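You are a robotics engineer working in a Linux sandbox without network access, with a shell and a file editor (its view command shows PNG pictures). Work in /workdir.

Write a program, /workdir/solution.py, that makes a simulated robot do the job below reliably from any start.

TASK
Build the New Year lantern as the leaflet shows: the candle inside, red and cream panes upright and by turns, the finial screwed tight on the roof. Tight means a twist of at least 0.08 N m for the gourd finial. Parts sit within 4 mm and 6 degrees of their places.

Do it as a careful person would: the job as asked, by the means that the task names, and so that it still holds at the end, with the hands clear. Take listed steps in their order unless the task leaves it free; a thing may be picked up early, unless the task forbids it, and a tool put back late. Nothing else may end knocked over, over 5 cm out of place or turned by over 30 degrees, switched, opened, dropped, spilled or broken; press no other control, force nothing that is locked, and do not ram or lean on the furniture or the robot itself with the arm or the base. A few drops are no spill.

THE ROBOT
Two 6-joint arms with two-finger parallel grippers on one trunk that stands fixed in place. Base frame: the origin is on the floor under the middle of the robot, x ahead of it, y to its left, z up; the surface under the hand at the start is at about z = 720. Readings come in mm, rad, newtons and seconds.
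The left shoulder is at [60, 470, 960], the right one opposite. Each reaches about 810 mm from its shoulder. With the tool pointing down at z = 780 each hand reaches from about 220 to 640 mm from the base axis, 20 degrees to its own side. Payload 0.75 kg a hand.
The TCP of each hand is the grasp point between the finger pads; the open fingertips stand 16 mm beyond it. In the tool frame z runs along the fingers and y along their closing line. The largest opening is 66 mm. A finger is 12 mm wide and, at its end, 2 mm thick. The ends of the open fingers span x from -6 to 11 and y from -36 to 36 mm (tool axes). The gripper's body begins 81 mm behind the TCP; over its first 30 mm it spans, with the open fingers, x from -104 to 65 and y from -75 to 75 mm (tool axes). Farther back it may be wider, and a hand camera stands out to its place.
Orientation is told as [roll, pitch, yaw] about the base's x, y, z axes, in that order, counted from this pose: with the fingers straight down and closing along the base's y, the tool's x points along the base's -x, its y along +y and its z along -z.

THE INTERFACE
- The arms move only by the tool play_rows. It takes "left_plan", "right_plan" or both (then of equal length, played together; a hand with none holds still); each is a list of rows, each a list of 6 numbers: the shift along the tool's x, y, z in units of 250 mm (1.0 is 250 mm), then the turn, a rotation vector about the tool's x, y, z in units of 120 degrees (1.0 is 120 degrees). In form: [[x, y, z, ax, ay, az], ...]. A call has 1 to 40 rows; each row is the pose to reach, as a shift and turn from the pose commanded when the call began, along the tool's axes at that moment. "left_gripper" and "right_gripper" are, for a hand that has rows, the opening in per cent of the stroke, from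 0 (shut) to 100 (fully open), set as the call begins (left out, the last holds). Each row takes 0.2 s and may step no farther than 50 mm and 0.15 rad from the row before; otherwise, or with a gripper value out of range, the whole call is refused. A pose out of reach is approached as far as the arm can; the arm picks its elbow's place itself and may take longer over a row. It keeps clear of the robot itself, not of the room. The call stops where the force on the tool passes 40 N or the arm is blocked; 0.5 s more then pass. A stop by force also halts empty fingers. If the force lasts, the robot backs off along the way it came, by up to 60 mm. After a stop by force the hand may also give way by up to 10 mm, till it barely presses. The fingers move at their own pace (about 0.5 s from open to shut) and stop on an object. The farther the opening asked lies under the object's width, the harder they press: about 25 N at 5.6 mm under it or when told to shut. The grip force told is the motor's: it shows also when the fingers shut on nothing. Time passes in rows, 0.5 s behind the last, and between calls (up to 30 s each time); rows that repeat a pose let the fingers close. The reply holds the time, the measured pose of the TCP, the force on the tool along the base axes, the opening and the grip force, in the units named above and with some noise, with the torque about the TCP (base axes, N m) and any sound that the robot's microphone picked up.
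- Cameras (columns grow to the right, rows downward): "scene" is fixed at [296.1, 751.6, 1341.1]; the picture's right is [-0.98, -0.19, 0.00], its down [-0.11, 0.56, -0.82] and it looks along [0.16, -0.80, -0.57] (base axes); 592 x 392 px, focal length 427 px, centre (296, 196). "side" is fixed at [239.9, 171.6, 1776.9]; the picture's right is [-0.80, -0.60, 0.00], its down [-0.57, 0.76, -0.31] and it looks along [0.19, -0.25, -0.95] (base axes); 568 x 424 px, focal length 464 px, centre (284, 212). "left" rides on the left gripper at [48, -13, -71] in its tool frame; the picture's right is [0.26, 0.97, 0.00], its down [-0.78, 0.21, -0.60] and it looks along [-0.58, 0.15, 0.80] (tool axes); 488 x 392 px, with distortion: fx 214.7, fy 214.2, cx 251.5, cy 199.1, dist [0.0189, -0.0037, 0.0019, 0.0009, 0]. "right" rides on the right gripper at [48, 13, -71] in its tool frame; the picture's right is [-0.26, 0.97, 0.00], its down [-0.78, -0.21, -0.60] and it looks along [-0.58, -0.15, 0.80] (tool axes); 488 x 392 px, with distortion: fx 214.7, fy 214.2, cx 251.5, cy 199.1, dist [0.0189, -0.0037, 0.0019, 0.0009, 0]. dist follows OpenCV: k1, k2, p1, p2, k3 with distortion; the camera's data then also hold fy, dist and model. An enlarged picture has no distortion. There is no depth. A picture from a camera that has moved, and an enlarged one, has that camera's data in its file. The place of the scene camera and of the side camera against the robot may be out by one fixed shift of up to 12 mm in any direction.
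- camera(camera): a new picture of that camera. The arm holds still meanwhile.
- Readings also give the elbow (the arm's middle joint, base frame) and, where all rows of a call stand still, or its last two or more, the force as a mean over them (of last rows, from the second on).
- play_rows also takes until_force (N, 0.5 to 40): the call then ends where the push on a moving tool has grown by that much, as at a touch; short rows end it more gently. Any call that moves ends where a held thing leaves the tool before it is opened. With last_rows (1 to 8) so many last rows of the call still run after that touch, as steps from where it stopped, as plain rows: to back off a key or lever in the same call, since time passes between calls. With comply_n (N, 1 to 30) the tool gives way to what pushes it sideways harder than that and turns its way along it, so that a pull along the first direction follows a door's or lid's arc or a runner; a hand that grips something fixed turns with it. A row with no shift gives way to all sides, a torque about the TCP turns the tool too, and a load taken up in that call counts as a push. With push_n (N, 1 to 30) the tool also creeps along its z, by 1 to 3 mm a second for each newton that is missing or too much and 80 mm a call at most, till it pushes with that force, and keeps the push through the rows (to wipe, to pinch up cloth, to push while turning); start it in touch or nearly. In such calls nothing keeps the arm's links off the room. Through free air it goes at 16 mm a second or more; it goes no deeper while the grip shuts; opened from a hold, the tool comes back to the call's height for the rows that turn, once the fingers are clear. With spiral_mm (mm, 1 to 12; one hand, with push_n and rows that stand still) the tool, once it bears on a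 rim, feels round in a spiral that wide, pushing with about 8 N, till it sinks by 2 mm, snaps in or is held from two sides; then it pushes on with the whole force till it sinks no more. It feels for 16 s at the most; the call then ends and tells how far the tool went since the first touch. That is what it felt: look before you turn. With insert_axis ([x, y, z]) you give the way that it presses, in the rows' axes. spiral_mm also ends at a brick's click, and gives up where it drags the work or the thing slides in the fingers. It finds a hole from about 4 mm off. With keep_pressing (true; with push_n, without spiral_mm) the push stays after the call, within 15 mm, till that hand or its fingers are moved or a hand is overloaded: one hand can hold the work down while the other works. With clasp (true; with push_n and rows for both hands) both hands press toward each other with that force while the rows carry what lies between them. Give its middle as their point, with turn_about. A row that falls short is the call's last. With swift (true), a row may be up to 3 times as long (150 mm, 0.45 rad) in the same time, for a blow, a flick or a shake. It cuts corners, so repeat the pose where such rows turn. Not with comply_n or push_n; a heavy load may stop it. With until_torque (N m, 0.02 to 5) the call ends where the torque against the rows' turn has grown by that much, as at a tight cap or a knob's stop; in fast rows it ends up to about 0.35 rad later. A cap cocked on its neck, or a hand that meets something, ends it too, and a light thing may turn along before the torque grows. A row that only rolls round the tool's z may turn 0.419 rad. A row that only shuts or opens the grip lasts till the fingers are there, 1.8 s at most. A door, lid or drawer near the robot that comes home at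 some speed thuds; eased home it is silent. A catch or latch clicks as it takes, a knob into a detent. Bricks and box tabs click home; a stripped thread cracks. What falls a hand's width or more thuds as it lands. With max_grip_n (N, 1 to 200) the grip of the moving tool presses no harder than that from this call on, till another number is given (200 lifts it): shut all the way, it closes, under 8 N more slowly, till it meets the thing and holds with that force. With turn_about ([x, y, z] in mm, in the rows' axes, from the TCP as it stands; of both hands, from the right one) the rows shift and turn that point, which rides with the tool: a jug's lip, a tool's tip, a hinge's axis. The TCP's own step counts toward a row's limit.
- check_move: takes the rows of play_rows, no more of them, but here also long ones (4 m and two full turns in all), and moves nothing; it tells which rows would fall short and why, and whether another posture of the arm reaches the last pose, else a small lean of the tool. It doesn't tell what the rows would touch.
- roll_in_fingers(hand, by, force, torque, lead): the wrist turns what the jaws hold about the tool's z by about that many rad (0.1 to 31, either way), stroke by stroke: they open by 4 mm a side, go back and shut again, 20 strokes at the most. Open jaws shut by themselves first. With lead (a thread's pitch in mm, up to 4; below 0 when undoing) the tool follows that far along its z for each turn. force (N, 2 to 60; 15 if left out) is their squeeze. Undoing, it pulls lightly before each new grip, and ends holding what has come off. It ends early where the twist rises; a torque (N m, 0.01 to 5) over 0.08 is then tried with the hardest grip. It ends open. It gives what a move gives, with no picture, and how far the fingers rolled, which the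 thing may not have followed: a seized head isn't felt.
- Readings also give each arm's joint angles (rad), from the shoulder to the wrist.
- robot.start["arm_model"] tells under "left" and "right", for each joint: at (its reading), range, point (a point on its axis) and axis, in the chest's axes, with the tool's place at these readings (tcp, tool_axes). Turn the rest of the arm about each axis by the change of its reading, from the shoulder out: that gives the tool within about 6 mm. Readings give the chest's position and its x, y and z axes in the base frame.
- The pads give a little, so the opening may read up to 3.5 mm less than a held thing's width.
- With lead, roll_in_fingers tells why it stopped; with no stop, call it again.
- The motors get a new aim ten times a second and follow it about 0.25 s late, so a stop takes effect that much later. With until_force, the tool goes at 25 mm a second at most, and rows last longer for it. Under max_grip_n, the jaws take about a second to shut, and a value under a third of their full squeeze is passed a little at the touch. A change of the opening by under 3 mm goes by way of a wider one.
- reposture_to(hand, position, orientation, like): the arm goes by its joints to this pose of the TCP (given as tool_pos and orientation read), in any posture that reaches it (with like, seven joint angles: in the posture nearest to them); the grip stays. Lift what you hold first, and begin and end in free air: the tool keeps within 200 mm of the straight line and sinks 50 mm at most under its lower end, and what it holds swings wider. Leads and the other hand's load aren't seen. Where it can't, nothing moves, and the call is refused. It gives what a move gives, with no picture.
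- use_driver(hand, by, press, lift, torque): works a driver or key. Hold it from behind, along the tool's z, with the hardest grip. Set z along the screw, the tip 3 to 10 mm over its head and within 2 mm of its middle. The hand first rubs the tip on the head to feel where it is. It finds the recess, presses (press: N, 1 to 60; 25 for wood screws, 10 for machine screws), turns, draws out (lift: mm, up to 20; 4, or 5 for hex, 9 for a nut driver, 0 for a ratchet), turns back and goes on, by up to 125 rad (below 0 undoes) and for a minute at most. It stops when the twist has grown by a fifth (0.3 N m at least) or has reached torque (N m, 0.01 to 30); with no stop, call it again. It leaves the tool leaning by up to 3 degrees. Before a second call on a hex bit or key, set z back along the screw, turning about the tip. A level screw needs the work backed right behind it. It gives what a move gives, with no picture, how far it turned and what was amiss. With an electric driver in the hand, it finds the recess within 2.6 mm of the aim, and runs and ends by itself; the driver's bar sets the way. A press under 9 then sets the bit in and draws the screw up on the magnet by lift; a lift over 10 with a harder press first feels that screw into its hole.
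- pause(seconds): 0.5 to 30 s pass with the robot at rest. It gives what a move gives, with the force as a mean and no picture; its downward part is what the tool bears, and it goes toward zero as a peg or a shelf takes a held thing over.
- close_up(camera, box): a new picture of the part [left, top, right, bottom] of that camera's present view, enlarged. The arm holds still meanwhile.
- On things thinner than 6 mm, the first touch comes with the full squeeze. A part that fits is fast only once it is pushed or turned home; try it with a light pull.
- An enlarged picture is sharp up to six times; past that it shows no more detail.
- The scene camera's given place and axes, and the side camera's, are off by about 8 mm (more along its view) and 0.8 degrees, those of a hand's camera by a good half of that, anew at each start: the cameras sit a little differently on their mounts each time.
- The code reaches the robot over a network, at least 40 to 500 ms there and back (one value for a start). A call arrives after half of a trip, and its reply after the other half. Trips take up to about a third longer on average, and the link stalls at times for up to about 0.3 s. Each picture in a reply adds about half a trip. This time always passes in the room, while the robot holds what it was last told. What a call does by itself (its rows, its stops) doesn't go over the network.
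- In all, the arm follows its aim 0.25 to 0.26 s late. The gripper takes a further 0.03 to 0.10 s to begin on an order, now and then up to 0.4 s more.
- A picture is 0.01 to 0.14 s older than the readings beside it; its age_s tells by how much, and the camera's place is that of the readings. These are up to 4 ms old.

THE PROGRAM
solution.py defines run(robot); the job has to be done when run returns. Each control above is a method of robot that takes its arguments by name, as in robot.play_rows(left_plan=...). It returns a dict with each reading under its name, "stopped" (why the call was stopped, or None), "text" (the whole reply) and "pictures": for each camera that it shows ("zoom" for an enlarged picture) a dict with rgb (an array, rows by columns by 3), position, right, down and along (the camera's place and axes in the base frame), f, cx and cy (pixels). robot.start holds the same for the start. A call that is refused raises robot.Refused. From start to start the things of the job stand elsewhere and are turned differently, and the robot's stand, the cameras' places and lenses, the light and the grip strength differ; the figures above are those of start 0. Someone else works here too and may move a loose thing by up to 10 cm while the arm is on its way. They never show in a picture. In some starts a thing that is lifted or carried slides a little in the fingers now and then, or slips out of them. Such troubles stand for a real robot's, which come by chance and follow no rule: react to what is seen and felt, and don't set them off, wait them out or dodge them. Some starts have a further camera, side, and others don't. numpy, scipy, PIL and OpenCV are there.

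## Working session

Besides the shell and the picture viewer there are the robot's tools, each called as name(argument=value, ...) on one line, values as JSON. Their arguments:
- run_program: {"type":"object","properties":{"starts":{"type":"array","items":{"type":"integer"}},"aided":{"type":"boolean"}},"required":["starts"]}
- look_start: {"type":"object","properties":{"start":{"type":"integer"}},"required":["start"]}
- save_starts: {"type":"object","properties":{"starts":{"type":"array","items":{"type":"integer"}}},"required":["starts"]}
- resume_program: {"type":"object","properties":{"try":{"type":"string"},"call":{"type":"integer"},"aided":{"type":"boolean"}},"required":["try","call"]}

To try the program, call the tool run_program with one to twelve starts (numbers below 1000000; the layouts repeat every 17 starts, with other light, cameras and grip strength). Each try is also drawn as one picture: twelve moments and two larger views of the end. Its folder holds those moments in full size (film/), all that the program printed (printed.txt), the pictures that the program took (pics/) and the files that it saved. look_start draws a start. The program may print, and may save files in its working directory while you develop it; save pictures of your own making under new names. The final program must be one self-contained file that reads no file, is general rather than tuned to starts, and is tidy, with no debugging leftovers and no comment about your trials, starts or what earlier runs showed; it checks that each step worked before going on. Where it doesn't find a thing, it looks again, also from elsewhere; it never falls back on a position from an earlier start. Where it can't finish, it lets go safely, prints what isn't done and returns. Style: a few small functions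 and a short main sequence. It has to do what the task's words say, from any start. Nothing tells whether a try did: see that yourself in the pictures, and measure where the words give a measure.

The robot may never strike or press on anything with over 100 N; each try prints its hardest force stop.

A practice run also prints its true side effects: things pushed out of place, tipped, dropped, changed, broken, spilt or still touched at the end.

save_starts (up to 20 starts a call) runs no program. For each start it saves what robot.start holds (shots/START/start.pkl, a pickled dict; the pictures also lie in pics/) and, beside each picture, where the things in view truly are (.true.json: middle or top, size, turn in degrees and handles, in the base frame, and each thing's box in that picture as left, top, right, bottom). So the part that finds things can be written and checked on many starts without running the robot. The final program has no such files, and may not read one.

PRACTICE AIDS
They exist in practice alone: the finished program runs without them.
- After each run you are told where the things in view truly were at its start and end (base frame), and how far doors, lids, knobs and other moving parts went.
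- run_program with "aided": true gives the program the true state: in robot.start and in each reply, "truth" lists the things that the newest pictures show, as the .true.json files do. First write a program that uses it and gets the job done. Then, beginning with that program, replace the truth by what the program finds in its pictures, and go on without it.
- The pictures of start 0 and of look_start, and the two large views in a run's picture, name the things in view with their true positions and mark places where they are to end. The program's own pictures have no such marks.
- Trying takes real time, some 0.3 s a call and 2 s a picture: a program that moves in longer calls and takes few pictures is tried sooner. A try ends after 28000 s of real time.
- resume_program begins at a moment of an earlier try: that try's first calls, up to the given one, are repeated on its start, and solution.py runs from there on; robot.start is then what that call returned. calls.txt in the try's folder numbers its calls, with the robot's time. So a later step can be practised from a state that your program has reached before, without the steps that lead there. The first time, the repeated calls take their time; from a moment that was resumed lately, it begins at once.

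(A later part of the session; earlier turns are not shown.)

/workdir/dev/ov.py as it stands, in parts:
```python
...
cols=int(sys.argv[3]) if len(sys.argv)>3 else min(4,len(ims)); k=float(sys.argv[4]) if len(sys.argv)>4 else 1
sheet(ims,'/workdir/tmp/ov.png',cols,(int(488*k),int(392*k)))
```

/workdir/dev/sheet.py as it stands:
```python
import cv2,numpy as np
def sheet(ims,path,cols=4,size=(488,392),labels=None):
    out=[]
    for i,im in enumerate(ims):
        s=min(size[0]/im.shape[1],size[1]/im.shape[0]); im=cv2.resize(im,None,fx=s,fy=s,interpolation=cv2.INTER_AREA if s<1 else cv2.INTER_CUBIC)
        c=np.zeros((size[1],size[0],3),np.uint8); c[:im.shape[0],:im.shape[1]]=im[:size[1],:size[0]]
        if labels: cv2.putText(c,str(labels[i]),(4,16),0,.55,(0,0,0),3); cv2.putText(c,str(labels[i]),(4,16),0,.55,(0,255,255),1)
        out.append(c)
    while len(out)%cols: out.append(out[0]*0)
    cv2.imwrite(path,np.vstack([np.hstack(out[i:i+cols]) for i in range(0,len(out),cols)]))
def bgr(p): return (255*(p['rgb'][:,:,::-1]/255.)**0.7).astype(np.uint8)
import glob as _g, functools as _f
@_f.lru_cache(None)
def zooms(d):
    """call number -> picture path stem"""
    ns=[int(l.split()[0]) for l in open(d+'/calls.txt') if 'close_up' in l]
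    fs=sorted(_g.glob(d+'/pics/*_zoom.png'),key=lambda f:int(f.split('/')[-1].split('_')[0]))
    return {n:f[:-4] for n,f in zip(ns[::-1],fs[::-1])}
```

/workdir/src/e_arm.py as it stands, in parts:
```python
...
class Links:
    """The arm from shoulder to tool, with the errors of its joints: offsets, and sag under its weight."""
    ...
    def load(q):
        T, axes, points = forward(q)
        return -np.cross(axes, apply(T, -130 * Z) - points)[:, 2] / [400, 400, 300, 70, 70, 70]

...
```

resume_program(try="011_start0", call=341, aided=true)

```text
start 0: the program ran to its end; ended at 868 s after 275 calls; force stops 0; side effects: lantern roof is still touched; picture: runs/012_start0/film.png
truly, at the start (base frame, mm): lantern base middle [535.0, -50.0, 739.0], turned -90.0 degrees; lantern post middle [450.0, 365.0, 798.0], turned -90.0 degrees; lantern post middle [450.0, 325.0, 798.0], turned -90.0 degrees; lantern post middle [450.0, 285.0, 798.0], turned -90.0 degrees; lantern post middle [450.0, 245.0, 798.0], turned -90.0 degrees; lantern post middle [450.0, 205.0, 798.0], turned -90.0 degrees; lantern post middle [450.0, 165.0, 798.0], turned -90.0 degrees; lantern crown middle [605.0, 295.0, 742.0], turned -90.0 degrees; battery candle middle [520.0, 170.0, 761.0], turned -90.0 degrees; red lantern pane middle [442.0, -283.0, 787.0], turned -90.0 degrees; cream lantern pane middle [442.0, -447.0, 787.0], turned -90.0 degrees; red lantern pane middle [442.0, -365.0, 787.0], turned -90.0 degrees; cream lantern pane middle [495.0, -283.0, 787.0], turned -90.0 degrees; red lantern pane middle [501.0, -447.0, 787.0], turned -90.0 degrees; cream lantern pane middle [495.0, -365.0, 787.0], turned -90.0 degrees; lantern roof middle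 [616.0, -365.0, 765.0], turned -90.0 degrees
truly, at the end (base frame, mm): lantern base middle [277.0, -63.0, 739.0], turned -90.0 degrees; lantern post middle [217.0, -28.0, 813.0], turned -138.0 degrees; lantern post middle [338.0, -29.0, 813.0], turned 166.0 degrees; lantern post middle [216.0, -98.0, 813.0], turned 136.0 degrees; lantern post middle [337.0, -99.0, 813.0], turned 165.0 degrees; lantern post middle [278.0, 7.0, 813.0], turned -105.0 degrees; lantern post middle [276.0, -133.0, 813.0], turned -165.0 degrees; lantern crown middle [277.0, -63.0, 877.0], turned -150.0 degrees; battery candle middle [277.0, -64.0, 776.0], turned -60.0 degrees; red lantern pane middle [306.0, -13.0, 802.0], turned 150.0 degrees; cream lantern pane middle [342.0, -65.0, 802.0], turned -90.0 degrees; red lantern pane middle [216.0, -64.0, 802.0], turned -90.0 degrees; cream lantern pane middle [246.0, -9.0, 802.0], turned -150.0 degrees; red lantern pane middle [307.0, -116.0, 802.0], turned -151.0 degrees; cream lantern pane middle [247.0, -116.0, 802.0], turned -30.0 degrees; lantern roof middle [276.0, -64.0, 939.0], turned -30.0 degrees
FAILED put_roof Trouble('the roof does not go in')
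```

```bash
cd /workdir; grep -E "STEP|FIT|TRUE lantern [pc]|TRUE red|TRUE cream|confirm|pressed|lifted|grip|text|STOP|steered False" runs/012_start0/log.txt | cut -c1-160 | sed -n 1,100p
```

```text
[344 396 960]   confirm post [445.  212.5 726. ] True 0.85 [442.76 213.17 728.14]
[344 396 960] STEP put_posts
[344 396 960] FIT post7
[349 406 988]   grip l 0 width 11.1 force 25.0 moved [ 0.7 -0.5 -0.4] [ 0.1 -0.  -0.1]
[351 409 998]   lifted post7 True pad in thing [  0.33  -0.04 114.85] lean 0.9
[359 420 1026]   pressed True [ 0.9 -0.7  1.3] [-0.1 -0.3 -0.2] force [1.9, -4.5, 2.0]
[360 422 1029]   grip l 25 width 25.2 force 0.2 moved [ 0.4 -1.   0.3] [0.4 0.  0. ]
[362 425 1035] FITTED post7 at [276.17  11.32 813.06] in host [35.09 60.51 21.17] off 0.1 lean 0.5
[362 425 1035]       TRUE lantern post [277.0, 6.0, 813.0] yaw -105.0 tilt 0 [741.0, 885.0]
[362 425 1035] STEP put_panes
[363 429 1040] FIT red pane9
[370 441 1081]   grip r 0 width 4.1 force 24.3 moved [-1.  -1.2  0.1] [ 0.1 -0.2  0. ]
[372 444 1092]   lifted red pane9 True pad in thing [  0.22   0.63 106.61] lean 3.3
[391 480 1173]   pressed True [-1.1 -0.6  1.8] [-0.1  0.3  0. ] force [-3.7, -7.8, -1.5]
[392 481 1175]   grip r 22 width 21.8 force 0.0 moved [ 0.3 -0.1 -0.1] [ 0.   0.1 -0. ]
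[394 484 1179] FITTED red pane9 at [306.21  -8.53 801.25] in host [52.7  30.39 19.52] off 0.2 lean 2.3
[394 484 1179]       TRUE red lantern pane [306.0, -13.0, 802.0] yaw 150.0 tilt 2 [740.0, 864.0]
[394 484 1179] FIT red pane8
[404 504 1215]   grip r 0 width 4.1 force 24.9 moved [-0.8 -1.3 -0. ] [ 0.1 -0.  -0.1]
[406 507 1225]   lifted red pane8 True pad in thing [  0.03  -0.88 105.46] lean 3.3
[416 527 1295]   pressed True [1.1 1.  2. ] [ 0.1 -0.   0.1] force [3.3, 7.9, 6.8]
[417 529 1300]   grip r 22 width 21.8 force 0.0 moved [-0.8 -0.1  0.1] [ 0.2 -0.2  0.1]
[419 531 1308] FITTED red pane8 at [216.55 -61.22 801.91] in host [-53.3   30.52  19.82] off 0.8 lean 1.5
[419 531 1308]       TRUE red lantern pane [217.0, -64.0, 802.0] yaw -90.0 tilt 1 [740.0, 864.0]
[419 531 1308] FIT red pane10
[424 545 1341]   grip r 0 width 4.1 force 25.2 moved [-1.1 -0.6 -0.5] [-0.  -0.1  0. ]
[426 548 1352]   lifted red pane10 True pad in thing [ -0.1   -0.96 104.57] lean 3.5
[446 586 1509]   pressed True [0.6 5.6 0.8] [ 0.7  0.1 -0.2] force [3.5, 0.0, 7.6]
[447 587 1515]   grip r 22 width 21.8 force 0.2 moved [3.  1.5 0.8] [ 0.   0.5 -0.2]
[449 590 1521] FITTED red pane10 at [ 307.51 -112.02  801.28] in host [ -0.32 -60.24  19.3 ] off 0.5 lean 0.9
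[449 590 1521]       TRUE red lantern pane [306.0, -116.0, 802.0] yaw -151.0 tilt 1 [740.0, 864.0]
[449 590 1521] FIT cream pane13
[454 600 1549]   steered False
[455 602 1552]   grip r 22 width 21.8 force 0.1 moved [-0.7 -1.   0.3] [ 0.1 -0.  -0. ]
[462 612 1581]   grip r 0 width 4.1 force 24.9 moved [-0.6 -1.5  0.5] [ 0.3 -0.  -0. ]
[464 615 1590]   lifted cream pane13 True pad in thing [  0.03  -1.76 105.39] lean 5.4
[474 637 1679]   pressed True [-1.8  1.7  1.8] [0.2 0.  0.2] force [0.2, 3.8, 6.6]
[475 639 1684]   grip r 22 width 21.8 force 0.1 moved [-0.2  0.4  0.8] [-0.2 -0.2  0. ]
[477 642 1693] FITTED cream pane13 at [244.9   -6.01 802.04] in host [-0.26 60.74 20.13] off 0.3 lean 1.1
[477 642 1693]       TRUE cream lantern pane [246.0, -9.0, 802.0] yaw -150.0 tilt 2 [740.0, 864.0]
[477 642 1693] FIT cream pane11
[484 657 1733]   grip r 0 width 4.1 force 25.4 moved [-0.8 -0.9 -0.2] [ 0.1 -0.2 -0. ]
[486 660 1743]   lifted cream pane11 True pad in thing [ -0.02  -0.31 105.7 ] lean 3.6
[499 683 1831]   pressed True [2.8 0.1 2.2] [ 0.1 -0.4 -0.2] force [-0.7, -1.2, 3.5]
[500 685 1834]   grip r 22 width 21.8 force 0.0 moved [-0.3  0.1 -0. ] [-0. -0. -0.]
[502 688 1841] FITTED cream pane11 at [341.81 -59.61 802.41] in host [ 52.45 -30.66  20.89] off 0.4 lean 4.2
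[502 688 1841]       TRUE cream lantern pane [342.0, -65.0, 802.0] yaw -90.0 tilt 4 [740.0, 864.0]
[502 688 1841] FIT cream pane12
[507 699 1865]   grip r 0 width 4.1 force 25.4 moved [-1.2 -1.  -0.2] [ 0.1 -0.1  0. ]
[509 702 1875]   lifted cream pane12 True pad in thing [  0.14  -0.07 107.04] lean 2.7
[537 738 1974]   pressed True [ 2.8 -0.1  2. ] [-0.1 -0.5 -0.2] force [5.2, 10.6, 6.0]
[538 740 1977]   grip r 22 width 21.8 force 0.0 moved [-0.3  0.9  0.7] [-0.  -0.1 -0.1]
[540 742 1980] FITTED cream pane12 at [ 248.45 -111.86  802.56] in host [-51.93 -30.65  20.41] off 0.7 lean 0.8
[540 742 1980]       TRUE cream lantern pane [248.0, -115.0, 802.0] yaw -30.0 tilt 1 [740.0, 864.0]
[540 742 1980] STEP put_crown
[541 749 1986] FIT crown14
[546 759 1998]   grip l 0 width 11.1 force 25.2 moved [ 0.5 -0.3 -0.2] [ 0.1 -0.  -0. ]
[548 762 2003]   lifted crown14 True pad in thing [-49.82 -34.82   9.55] lean 0.6
[556 778 2030]   pressed True [ 0.6 -0.6  0.3] [ 0.  -0.1 -0.2] force [1.2, -2.9, 0.5]
[557 780 2032]   grip l 28 width 28.1 force 0.0 moved [-0.4 -0.3 -0. ] [ 0.1 -0.1 -0.1]
[559 782 2036] FITTED crown14 at [277.79 -60.26 876.95] in host [  0.38  -1.09 148.01] off 1.1 lean 0.1
[559 782 2036]       TRUE lantern crown [278.0, -64.0, 877.0] yaw -151.0 tilt 0 [868.0, 886.0]
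[559 782 2036] STEP put_roof
[560 789 2041] FIT roof15
[565 802 2058]   confirm roof [ 595. -360.  725.] True 0.80 [ 595.03 -358.52  724.82]
[570 812 2070]   grip r 0 width 22.9 force 25.2 moved [-0.4 -0.3 -0. ] [ 0.  -0.1  0.1]
[572 815 2081]   lifted roof15 True pad in thing [-0.83  0.54 61.89] lean 0.4
[589 837 2168]   pressed False [ 3.3 -1.5  4.6] [-0.4 -0.8 -0.1] force [4.3, 8.8, 9.2]
[597 846 2207]   pressed False [ 3.  -1.9  4.6] [-0.3 -0.7 -0. ] force [5.4, 10.8, 6.8]
[605 856 2247]   pressed False [ 3.  -1.4  4.5] [-0.3 -0.7 -0. ] force [3.0, 5.0, 5.6]
[613 865 2288]   pressed False [ 2.5 -0.9  4.5] [-0.3 -0.7  0. ] force [1.8, 1.5, 2.7]
    log('STEP', name); getattr(job, name)(); dump(job)
    log('FIT', nm(s, thing)); r = old(s, arm, thing, host, seat, *a, **k)
```

View /workdir/runs/012_start0/film.png

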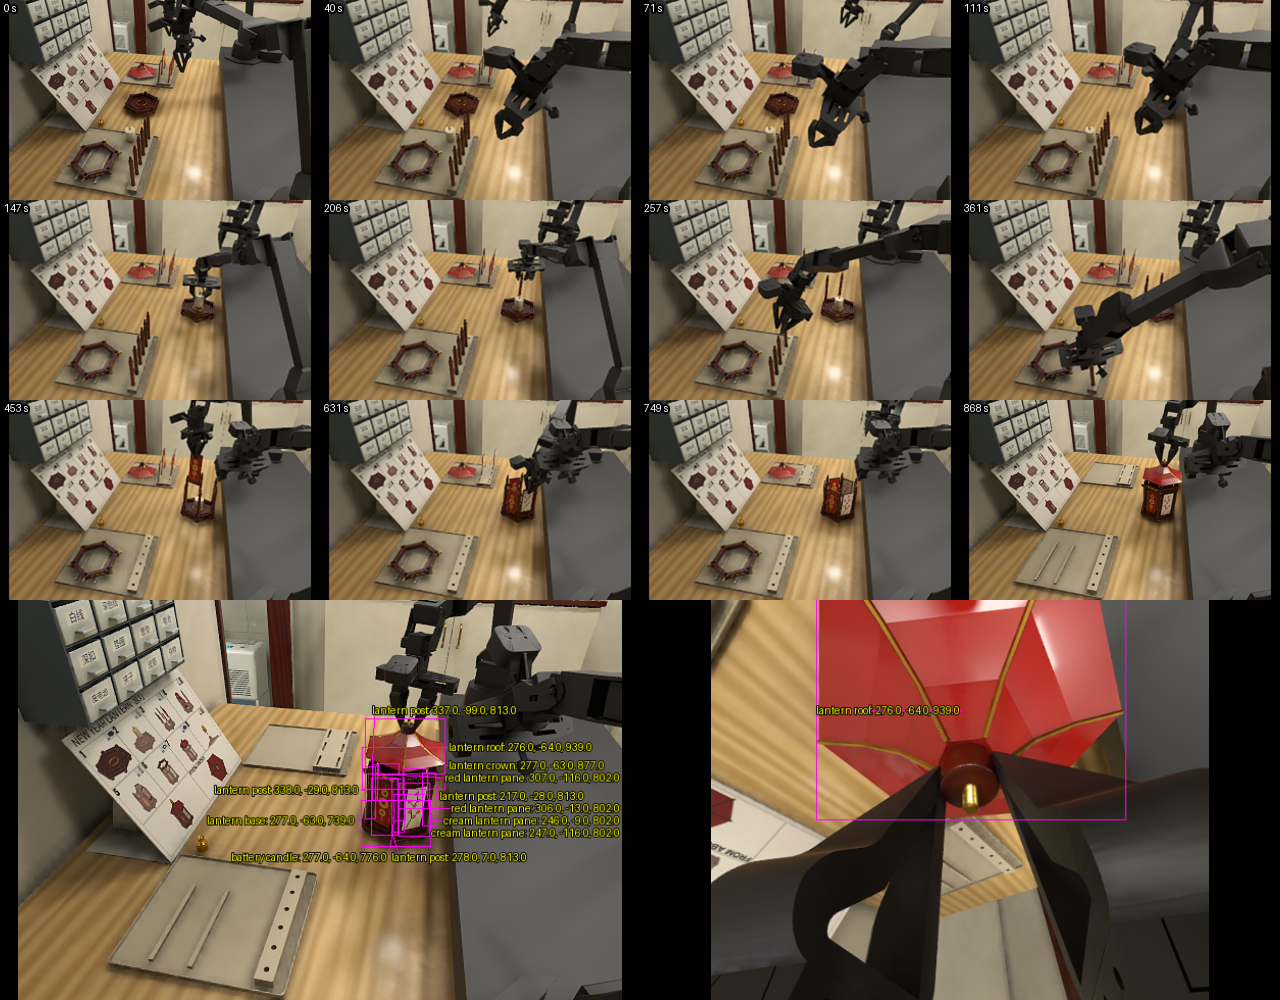

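```bash
cd /workdir; awk -F'[][ ]' '$2>=573 && $2<=592' runs/012_start0/log.txt | cut -c1-170; echo; awk -F'[][ ]' '$2>=426 && $2<=447' runs/012_start0/log.txt | grep -v measure | cut -c1-170
```

```text
[573 822 2107]   travel r [278. -59. 973.] err [0.7 0.4 0.7] [ 0.1  0.  -0.2] q [ 1.07  0.52  1.23 -0.01  1.34 -0.25] cpu 0.2
[574 822 2108]     measure r crown14 score 0.00 amount 0 f 322 moved [0. 0. 0.] [0. 0. 0.] sd [0.6 0.8 0.7] [0.2 0.2 0.2]
[574 822 2109]     measure r roof15 score 0.86 amount 725 f 322 moved [-0.   0.   0.1] [0. 0. 0.] sd [3.6 1.4 2. ] [1.1 2.8 0.8]
[575 822 2111]     measure l crown14 score 0.63 amount 776 f 658 moved [0.  1.9 0.2] [ 0.1 -0.   0.1] sd [1.  1.1 1.1] [0.2 0.2 0.2]
[575 822 2111]     measure l roof15 score 0.67 amount 769 f 658 moved [-0.2 -0.4 -0.3] [-0.  -0.1 -0. ] sd [1.  0.7 0.8] [0.2 0.2 0.2]
[576 826 2119]      move r 3 by [ -3.  12.  17.   0. -33.   0.] miss [ 0.6  0.6 -2.7  0.9  3.7 -1.4]
[577 826 2121]     measure r crown14 score 0.00 amount 0 f 344 moved [0. 0. 0.] [0. 0. 0.] sd [0.5 0.5 0.5] [0.2 0.2 0.2]
[577 826 2121]     measure r roof15 score 0.85 amount 720 f 344 moved [-0. -0.  0.] [-0.  0.  0.] sd [0.2 0.2 0.4] [0.1 0.1 0.1]
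[578 826 2123]     measure l crown14 score 0.56 amount 626 f 702 moved [-0.2  0.2  0.2] [0. 0. 0.] sd [0.7 0.5 0.5] [0.2 0.1 0.2]
[578 826 2123]     measure l roof15 score 0.70 amount 787 f 702 moved [-0.1 -0.  -0.1] [ 0. -0. -0.] sd [0.8 0.4 0.4] [0.1 0.1 0.2]
[578 826 2123]    steer r crown14 True before [0.1 0.5 0.5] [0.1 0.1 0.1] after [-0.4  2.   0.5] [0.2 0.1 0.2]
[579 828 2128]      move r 2 by [-2.  2. -1. -2. -4.  1.] miss [ 0.9  1.  -3.4  0.7  3.9  2.1]
[580 828 2129]     measure r crown14 score 0.00 amount 0 f 344 moved [0. 0. 0.] [0. 0. 0.] sd [0.4 0.4 0.5] [0.2 0.2 0.2]
[580 828 2130]     measure r roof15 score 0.85 amount 720 f 344 moved [-0. -0.  0.] [-0. -0.  0.] sd [0.2 0.2 0.3] [0.1 0.1 0.1]
[581 828 2132]     measure l crown14 score 0.55 amount 627 f 702 moved [-0.3  0.2  0.2] [0. 0. 0.] sd [0.7 0.5 0.5] [0.1 0.1 0.1]
[581 828 2132]     measure l roof15 score 0.70 amount 785 f 702 moved [-0.2 -0.1 -0.1] [-0.  0. -0.] sd [0.8 0.4 0.4] [0.1 0.1 0.1]
[581 828 2132]    steer r crown14 True before [0.3 0.5 0.5] [ 0.1  0.1 -0.1] after [-0.5  1.8  0.5] [ 0.2  0.1 -0.1]
[582 830 2137]      move r 2 by [-2.  2. -1. -1. -4. -4.] miss [ 1.1  0.4 -2.4 -1.1  1.2  3.1]
[583 830 2138]     measure r crown14 score 0.00 amount 0 f 344 moved [0. 0. 0.] [0. 0. 0.] sd [0.4 0.4 0.5] [0.1 0.1 0.2]
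[583 830 2138]     measure r roof15 score 0.86 amount 720 f 344 moved [-0. -0.  0.] [-0. -0.  0.] sd [0.2 0.2 0.3] [0.1 0.1 0.1]
[584 830 2140]     measure l crown14 score 0.56 amount 627 f 702 moved [-0.1  0.1  0.1] [ 0. -0.  0.] sd [0.7 0.5 0.5] [0.1 0.1 0.1]
[584 830 2140]     measure l roof15 score 0.70 amount 785 f 702 moved [-0.2 -0.1 -0. ] [-0.  0. -0.] sd [0.7 0.4 0.4] [0.1 0.1 0.1]
[584 830 2140]    steer r crown14 True before [0.5 0.  0.5] [-0.1 -0.  -0.1] after [-0.3  1.4  0.4] [ 0.1  0.1 -0.1]
[585 832 2145]      move r 2 by [-2.  2. -1. -0. -3. -4.] miss [ 1.1 -0.9 -1.3 -2.1 -2.9  2.5]
[586 832 2147]     measure r crown14 score 0.00 amount 0 f 344 moved [0. 0. 0.] [0. 0. 0.] sd [0.4 0.3 0.5] [0.1 0.1 0.1]
[586 832 2147]     measure r roof15 score 0.85 amount 720 f 344 moved [-0. -0.  0.] [ 0. -0. -0.] sd [0.2 0.2 0.3] [0.1 0.1 0.1]
[587 832 2148]     measure l crown14 score 0.56 amount 636 f 696 moved [-0.4  0.3  0.3] [ 0.  0. -0.] sd [0.6 0.5 0.5] [0.1 0.1 0.1]
[587 832 2149]     measure l roof15 score 0.70 amount 786 f 696 moved [-0.2 -0.1 -0.2] [0. 0. 0.] sd [0.7 0.4 0.4] [0.1 0.1 0.1]
[587 832 2149]    steer r crown14 True before [ 1.1 -0.6  0.8] [-0.2 -0.2 -0.1] after [0.5 0.8 0.7] [-0.1 -0.1 -0.1]
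[587 832 2149]   steered True
[588 835 2157]      move r 6 by [ -3.  10.  25.   1. -33.  -5.] miss [ 1.2  0.3 -2.6  0.2  4.4  2.5]
[589 837 2168]      move r 5 by [ -1.   6.  19.  -0. -27.  -3.] miss [ 0.2 -7.8 -8.   0.7 -0.6  1.1]
[589 837 2168]   pressed False [ 3.3 -1.5  4.6] [-0.4 -0.8 -0.1] force [4.3, 8.8, 9.2]
[590 839 2178]      move r 5 by [ -0. -12. -52.  -1.  80.  -0.] miss [ 0.5  1.8  8.  -3.2 -1.5  1.5]
[591 839 2179]     measure r crown14 score 0.00 amount 0 f 322 moved [0. 0. 0.] [0. 0. 0.] sd [0.4 0.4 0.5] [0.1 0.1 0.1]
[591 839 2179]     measure r roof15 score 0.86 amount 716 f 322 moved [-0.5  0.4  0.1] [0.3 0.5 0.1] sd [3.6 1.4 2. ] [1.1 2.8 0.8]
[592 839 2181]     measure l crown14 score 0.59 amount 718 f 679 moved [-0.9  0.3  0.4] [-0. -0.  0.] sd [0.6 0.5 0.5] [0.1 0.1 0.1]
[592 839 2181]     measure l roof15 score 0.70 amount 784 f 679 moved [-0.2 -0.  -0. ] [-0.  0.  0.] sd [0.8 0.5 0.5] [0.2 0.2 0.2]

[426 548 1352]   lifted red pane10 True pad in thing [ -0.1   -0.96 104.57] lean 3.5
[427 556 1379]   travel r [ 310. -110. 1014.] err [0.5 1.4 0.5] [ 0.1  0.1 -0.1] q [ 0.96  0.47  1.17 -0.01  1.53  0.33] cpu 0.1
[430 559 1388]      move r 2 by [-2.  6.  6. -4. -8.  0.] miss [-0.1 -1.6  0.1 -1.7  1.5 -2.3]
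[430 559 1388]    steer r base0 True before [ 0.7 -0.1  0.7] [ 0.  -0.1  0.1] after [ 0.7 -0.1  0.7] [ 0.  -0.1  0.1]
[430 559 1388]   steered True
[432 566 1413]      move r 3 by [ -2.  11.  12.   2. -27.  -7.] miss [ 0.7 -5.8 -4.7 -2.1  0.9  7.4]
[433 567 1419]      move r 2 by [-1.  6.  5.  2. -1. -7.] miss [-1.1 -5.9 -1.6 -2.  -7.6 -1.2]
[434 568 1425]      move r 2 by [1. 6. 2. 2. 8. 1.] miss [-1.3 -6.  -1.7 -1.6 -0.1 -1.8]
[435 570 1432]      move r 2 by [1. 6. 2. 2. 0. 2.] miss [-0.5 -6.  -1.7 -1.5 -0.1  0.9]
[436 571 1439]      move r 2 by [ 1.  6.  2.  2.  0. -1.] miss [-2.2 -6.2 -0.7 -0.2 -3.4 -1.3]
[437 573 1447]      move r 2 by [2. 6. 1. 0. 3. 1.] miss [-1.6 -5.1 -2.3 -2.9  2.2  1.4]
[438 574 1455]      move r 2 by [ 2.  5.  2.  3. -2. -1.] miss [-2.3 -4.9 -1.7 -0.6 -1.6 -3.2]
[439 576 1462]      move r 2 by [2. 5. 2. 1. 2. 3.] miss [-0.7 -4.6 -2.1 -3.6 -0.4  3.7]
[440 577 1468]      move r 2 by [ 1.  5.  2.  4.  0. -4.] miss [-0.5 -4.4 -2.4 -3.6 -0.3  1.9]
[441 579 1474]      move r 2 by [ 1.  4.  2.  4.  0. -2.] miss [-0.4 -4.3 -3.  -3.6  0.2  3.9]
[442 580 1482]      move r 2 by [ 0.  4.  3.  4. -0. -4.] miss [-1.4 -4.3  4.7 -2.2 -3.7  1.4]
[444 580 1488]    steer r base0 True before [1.2 0.4 0.6] [ 0.2 -0.  -0.1] after [ 0.2 -1.  -0.3] [-0.1  0.3 -0.2]
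[444 580 1488]   steered True
[445 583 1499]      move r 6 by [  3.  19.   9.  -6. -28.   3.] miss [-4.1 -2.4 -5.  -2.1 -5.1  0.9]
[446 586 1509]      move r 6 by [  4.  18.  15.   2. -21.  -1.] miss [-3.8 -0.5 -8.1 -4.6 -3.1  2.9]
[446 586 1509]   pressed True [0.6 5.6 0.8] [ 0.7  0.1 -0.2] force [3.5, 0.0, 7.6]
[447 587 1515]   grip r 22 width 21.8 force 0.2 moved [3.  1.5 0.8] [ 0.   0.5 -0.2]
```

```bash
cd /workdir; cat > dev/moves.py <<'E'
exec(open('/workdir/dev/replay.py').read())
def moves(run):
    out=[]
    for d in glob.glob('/workdir/runs/'+run+'*'):
        with open(d+'/moves.pkl','rb') as f:
            while True:
                try: out.append(pickle.load(f))
                except EOFError: break
    return out
E
cat > /tmp/t.py <<'E'
exec(open('/workdir/dev/moves.py').read())
import matplotlib; matplotlib.use('Agg'); import matplotlib.pyplot as plt
M=[m for m in moves('012') if m['free'] and m['side']=='right']
fig,ax=plt.subplots(2,3,figsize=(18,10))
for j,a in enumerate(ax.flat):
    by=np.array([(m['path'][-1]-m['q0'])[j] for m in M])*1e3; miss=np.array([(m['q1']-m['path'][-1])[j] for m in M])*1e3
    sc=a.scatter(np.arcsinh(by/3),miss,c=[m['n'] for m in M],s=14); a.grid(); a.set_title('joint %d miss vs asinh(by/3)'%j); a.set_ylim(-12,12)
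plt.tight_layout(); plt.savefig('/workdir/tmp/ov.png',dpi=80)
for m in M[::12]: print(m['n'],m['held'],m['sag'][1:3]*1e3,m['play'][1:3]*1e3,Links.load(m['q1']))
E
python3 /tmp/t.py
```

```text
Traceback (most recent call last):
  File "/tmp/t.py", line 2, in <module>
    import matplotlib; matplotlib.use('Agg'); import matplotlib.pyplot as plt
    ^^^^^^^^^^^^^^^^^
ModuleNotFoundError: No module named 'matplotlib'
```

```bash
cd /workdir; ls; wc -l src/*.py dev/*.py; ls runs
```

```text
dev
pics
runs
shots
solution.py
src
start0
tmp
  187 src/a_geometry.py
  112 src/b_parts.py
  151 src/c_vision.py
   86 src/d_world.py
  193 src/e_arm.py
  179 src/f_look.py
   94 src/g_moves.py
  255 src/h_job.py
    4 dev/build.py
   29 dev/bundle.py
   40 dev/core.py
  145 dev/hooks.py
   72 dev/lib0.py
    9 dev/moves.py
   16 dev/ov.py
   14 dev/parts.py
   51 dev/pm.py
   26 dev/replay.py
   18 dev/sheet.py
   57 dev/t_plan.py
   44 dev/t_search.py
  165 dev/vis.py
    3 dev/x_main.py
   32 dev/x_motion.py
    6 dev/x_res.py
   18 dev/x_rows.py
   17 dev/x_survey.py
 2023 total
002_start0
003_start14
003_start2
004_start2
005_start5
006_start5
007_start0
008_start13
008_start4
008_start7
009_start7
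010_start0
010_start13
010_start5
011_start0
011_start5
012_start0
```

```bash
cd /workdir; cat src/a_geometry.py src/b_parts.py
```

```text
"""Builds the New Year lantern: candle, posts, red panes, cream panes, crown, roof, finial.

Every part has a wire model that is fitted to enlarged pictures. One Kalman filter holds the
places of the parts together with the errors of the arms and cameras, so each picture both
finds a part and calibrates the hand that looks at it. Lengths are in mm, angles in rad.
"""
from collections import namedtuple
from functools import cached_property, lru_cache

import cv2
import numpy as np
from scipy.spatial import ConvexHull
from scipy.spatial.transform import Rotation

TABLE = 720.0
DEG = np.pi / 180
SIXTH = np.pi / 3
X, Y, Z = np.eye(3)


class Trouble(Exception):
    """A step did not work."""


# ---------------------------------------------------------------- poses

def spin(vector):
    return cv2.Rodrigues(np.asarray(vector, float))[0]


def rotvec(R):
    return Rotation.from_matrix(R).as_rotvec()


def pose(place=(0, 0, 0), R=np.eye(3)):
    T = np.eye(4)
    T[:3, :3], T[:3, 3] = R, place
    return T


def turned(angle, axis=Z):
    return pose(R=spin(angle * axis))


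def inv(T):
    return pose(-T[:3, :3].T @ T[:3, 3], T[:3, :3].T)


def apply(T, points):
    return np.asarray(points, float) @ T[:3, :3].T + T[:3, 3]


def nudge(step):
    return pose(step[:3], spin(step[3:]))


def between(A, B):
    """The shift and turn that lead from pose A to pose B, in A's axes."""
    D = inv(A) @ B
    return np.r_[D[:3, 3], rotvec(D[:3, :3])]


def adjoint(T):
    R = T[:3, :3]
    return np.block([[R, np.cross(T[:3, 3], R.T).T], [np.zeros((3, 3)), R]])


def raised(T, height):
    return pose(height * Z) @ T


def unit(v):
    return v / (np.linalg.norm(v, axis=-1, keepdims=True) + 1e-12)


def length(v):
    return float(np.linalg.norm(v))


def heading(v):
    return float(np.arctan2(v[1], v[0]))


def wrap(angle, period=2 * np.pi):
    return (angle + period / 2) % period - period / 2


def lean(T):
    return float(np.arccos(np.clip(T[2, 2], -1, 1)))


# ---------------------------------------------------------------- wire models

def circle(radius, z, n=32, at=(0, 0)):
    a = np.arange(n) * 2 * np.pi / n
    radius *= 1 + 0.65 * (1 - np.cos(np.pi / n)) * (n > 6)
    return np.c_[at[0] + radius * np.cos(a), at[1] + radius * np.sin(a), np.full(n, float(z))]


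def lathe(profile, n=32, at=(0, 0)):
    return np.vstack([circle(r, z, n, at) for r, z in profile])


def block(xs, ys, zs):
    return np.array([[x, y, z] for x in xs for y in ys for z in zs], float)


class Shape:
    """Convex solids, which hide what lies behind them, and sample points on their edges.

    A row holds a point, its edge's direction, the normals of the two faces that meet there,
    whether it shows as a crease, the sign of the step in brightness across it, and a weight.
    """

    def __init__(self, step=2.5):
        self.step, self.solids, self.wires, self.rows = step, [], [], np.zeros((0, 15))

    def line(self, a, b, n1, n2, crease=True, sign=0, weight=1.0):
        a, b = np.asarray(a, float), np.asarray(b, float)
        n = max(1, round(length(b - a) / self.step))
        rest = np.r_[unit(b - a), n1, n2, crease, sign, weight * length(b - a) / n / self.step]
        points = a + (np.arange(n)[:, None] + 0.5) / n * (b - a)
        self.rows = np.vstack([self.rows, np.c_[points, np.tile(rest, (n, 1))]])

    def solid(self, points, keep=lambda a, b: True, **style):
        hull = ConvexHull(points)
        middle = points.mean(0)
        radius = np.linalg.norm(points - middle, axis=1).max()
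        self.solids.append((np.unique(hull.equations.round(5), axis=0), middle, radius))
        for i, (corners, neighbours) in enumerate(zip(hull.simplices, hull.neighbors)):
            for k, j in enumerate(neighbours):
                n1, n2 = hull.equations[i, :3], hull.equations[j, :3]
                a, b = points[np.delete(corners, k)]
                if j > i and n1 @ n2 < 0.9999:
                    self.wires.append(np.linspace(a, b, 2 + int(length(b - a) / 6)))
                    if keep and keep(a, b):
                        self.line(a, b, n1, n2, n1 @ n2 < 0.8, **style)

    def mark(self, points, normal=Z, **style):
        """A closed line drawn on a face, anticlockwise; sign 1 is brighter within."""
        for a, b in zip(points, np.roll(points, -1, 0)):
            self.line(a, b, normal, normal, **style)

    @cached_property
    def cloud(self):
        """Points some 6 mm apart on all edges."""
        points = np.vstack(self.wires)
        return points[np.unique(np.round(points / 6), axis=0, return_index=True)[1]]

    @cached_property
    def ball(self):
        middle = (self.cloud.min(0) + self.cloud.max(0)) / 2
        return middle, np.linalg.norm(self.cloud - middle, axis=1).max() + 4

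    def hides(self, points, eye, grow=0.0):
        hidden, rays = np.zeros(len(points), bool), eye - points
        ways = unit(rays)

        def passing(middle, radius):
            arm = middle - points
            return (arm * arm).sum(1) - (arm * ways).sum(1) ** 2 < (radius + 2 * grow + 1) ** 2

        for planes, middle, radius in self.solids if passing(*self.ball).any() else ():
            near = np.flatnonzero(passing(middle, radius) & ~hidden)
            rate = rays[near] @ planes[:, :3].T + 1e-12
            t = -(points[near] @ planes[:, :3].T + planes[:, 3] - grow) / rate
            enter, leave = np.where(rate < 0, t, 0).max(1), np.where(rate >= 0, t, 1).min(1)
            hidden[near] = np.maximum(enter, 0) < np.minimum(leave, 1)
        return hidden

    def gap(self, other, T, far=40.0):
        """About how far the other shape, at pose T in this one's axes, keeps from it; far at most."""
        gap = far
        if length(apply(T, other.ball[0]) - self.ball[0]) < self.ball[1] + other.ball[1] + far:
            for shape, points in (self, apply(T, other.cloud)), (other, apply(inv(T), self.cloud)):
                for planes, middle, radius in shape.solids:
                    near = points[((points - middle) ** 2).sum(1) < (radius + far) ** 2]
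                    gap = (near @ planes[:, :3].T + planes[:, 3]).max(1).min(initial=gap)
        return gap


def above(z):
    return lambda a, b: max(a[2], b[2]) > z


def upright(a, b):
    return abs(a[2] - b[2]) > 0.01


# ---------------------------------------------------------------- the parts and the gripper

SOCKET = 70.0          # from the lantern's axis to a post
SLOT = 60.62           # from the lantern's axis to a pane
PAD = np.array([3.0, 0, 10])   # the middle of the finger pads in the tool's axes


def base_shape():
    s = Shape()
    s.solid(lathe([(86, 13.6), (86, 19.4)], 6))
    for k in range(6):
        corner, side = turned(k * SIXTH), turned((k + 0.5) * SIXTH)
        s.solid(apply(corner, lathe([(8.34, 19.4), (8.34, 38)], 24, (SOCKET, 0))), above(20))
        s.mark(apply(corner, circle(4.11, 38, 16, (SOCKET, 0))), sign=-1, weight=2)
        for wall in (SLOT - 6.89, SLOT + 3.89):
            s.solid(apply(side, block([wall, wall + 3], [-25.1, 25.1], [19.4, 34.44])),
                    lambda a, b: min(a[2], b[2]) > 20, weight=0.5)
    s.mark(circle(23.22, 26.8), sign=1)
    s.mark(circle(19.75, 26.8), sign=-1)
    return s


def candle_shape():
    s = Shape(2)
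    s.solid(lathe([(19, 0), (19, 52.5)]))
    s.solid(lathe([(1.8, 52.5), (4.65, 59.2), (0.6, 73)], 12), upright, weight=2)
    return s


def post_shape():
    s = Shape(2)
    for end in pose(), pose((0, 0, 144), spin(np.pi * X)):
        for profile in [(1.9, 0), (3.76, 4.5), (3.76, 17)], [(6.2, 17), (6.2, 25), (5, 27)]:
            level = apply(end, profile[0][1] * Z)[2]
            s.solid(apply(end, lathe(profile, 16)), lambda a, b: upright(a, b) or abs(a[2] - level) < 0.01)
        s.solid(apply(end, lathe([(5, 27), (6.14, 30), (5.42, 33)], 16)), upright)
    s.solid(lathe([(5.42, 33), (5.42, 111)], 16), upright, weight=0.6)
    return s


def pane_shape(coins):
    s = Shape()
    s.solid(block([-2.5, 2.5], [-24.85, 24.85], [0, 124]))
    for face in (turned(way) @ pose((2.5, 0, 0), np.c_[Y, Z, X]) for way in (0, np.pi)):
        frames = [(21.6, 16, 120, 1)] + [(18.65, 20.4, 116.8, 1), (17.6, 21.5, 115.7, -1)] * coins
        for y, low, high, sign in frames:
            corners = [[-y, low, 0], [y, low, 0], [y, high, 0], [-y, high, 0]]
            s.mark(apply(face, corners), face[:3, 2], sign=sign, weight=0.6 if coins else 1)
        for radius, z in [(8.7, 95), (12.5, 71.5), (8.7, 48.1)] * coins:
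            s.mark(apply(face, circle(radius, 0, 24, (0, z))), face[:3, 2], sign=1)
    return s


def crown_shape():
    s = Shape()
    for k in range(6):
        corner, side = turned(k * SIXTH), turned((k + 0.5) * SIXTH)
        s.solid(apply(corner, lathe([(9.2, 0), (9.2, 18)], 24, (SOCKET, 0))))
        s.mark(apply(corner, circle(5, 18, 16, (SOCKET, 0))), sign=-1, weight=2)
        tab = np.vstack([block([78], [-2.7, 2.7], [3, 12.4]), block([92.2], [-2.7, 2.7], [7.3, 16.7])])
        s.solid(apply(corner, tab), weight=0.4)
        s.solid(apply(side, block([SLOT - 5.9, SLOT + 5.9], [-29, 29], [1.3, 17.8])), lambda a, b: length(a - b) > 20)
    return s


def roof_shape():
    s = Shape()
    tiers = [(88, 13), (57.5, 22.8), (34.7, 35.1), (14, 54.8)]
    s.solid(lathe([(60, 0), (60, 13)], 6), None)
    s.mark(circle(*tiers[0], 6))
    for low, high in zip(tiers, tiers[1:]):
        s.solid(lathe([low, high], 6), None)
        for k in range(6):
            for way in -1, 1:
                rib = apply(turned(k * SIXTH), [[r, 0.77 * way, z + 1] for r, z in (low, high)])
                s.line(*rib[::way], Z, Z, sign=1, weight=0.5)
    s.solid(lathe([(11.7, 54.8), (11.7, 68.6)], 24), above(56), weight=2)
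    s.solid(lathe([(3, 68.6), (3, 80), (2, 81)], 12), above(70), weight=2)
    return s


def finial_shape():
    s = Shape(1.5)
    s.solid(lathe([(12.3, 0), (12.3, 17.7), (6.3, 24.7)], 24))
    s.solid(lathe([(6.3, 24.7), (8.1, 31.5), (1.5, 37.5)], 16), upright)
    return s


@lru_cache(None)
def gripper_shape(opening, camera_side=0):
    """The hand in the tool's axes; with a camera_side (1 or -1), the camera's case too."""
    s = Shape(2)
    for way in -1, 1:
        def finger(points):
            return (points + [0, opening / 2, 0]) * [1, way, 1]
        wedge = np.vstack([block([-1.8, 8.2], [-0.1, 1.55], [15.45]), block([-22.2, 18.6], [5.75, 27], [-39.4])])
        s.solid(finger(wedge), above(0), sign=-1)
        knuckle = [block([-22, 22], [6, 28], [-39.4]), block([-27, 33], [7, 30], [-47, -66]), block([-24, 24], [9, 40], [-95])]
        s.solid(finger(np.vstack(knuckle)), None)
    s.solid(np.vstack([block([-26, 22], [-75, 75], [-81, -105]), block([-35, 30], [-25, 25], [-81, -215])]), None)
    s.solid(block([-104, -35], [-23, 23], [-88, -132]), None)
    if camera_side:
        s.solid(block([30, 65], [2 * camera_side, 26 * camera_side], [-68, -94]), None)
    return s


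def solid_shape(points):
    s = Shape()
    s.solid(points, None)
    return s
```

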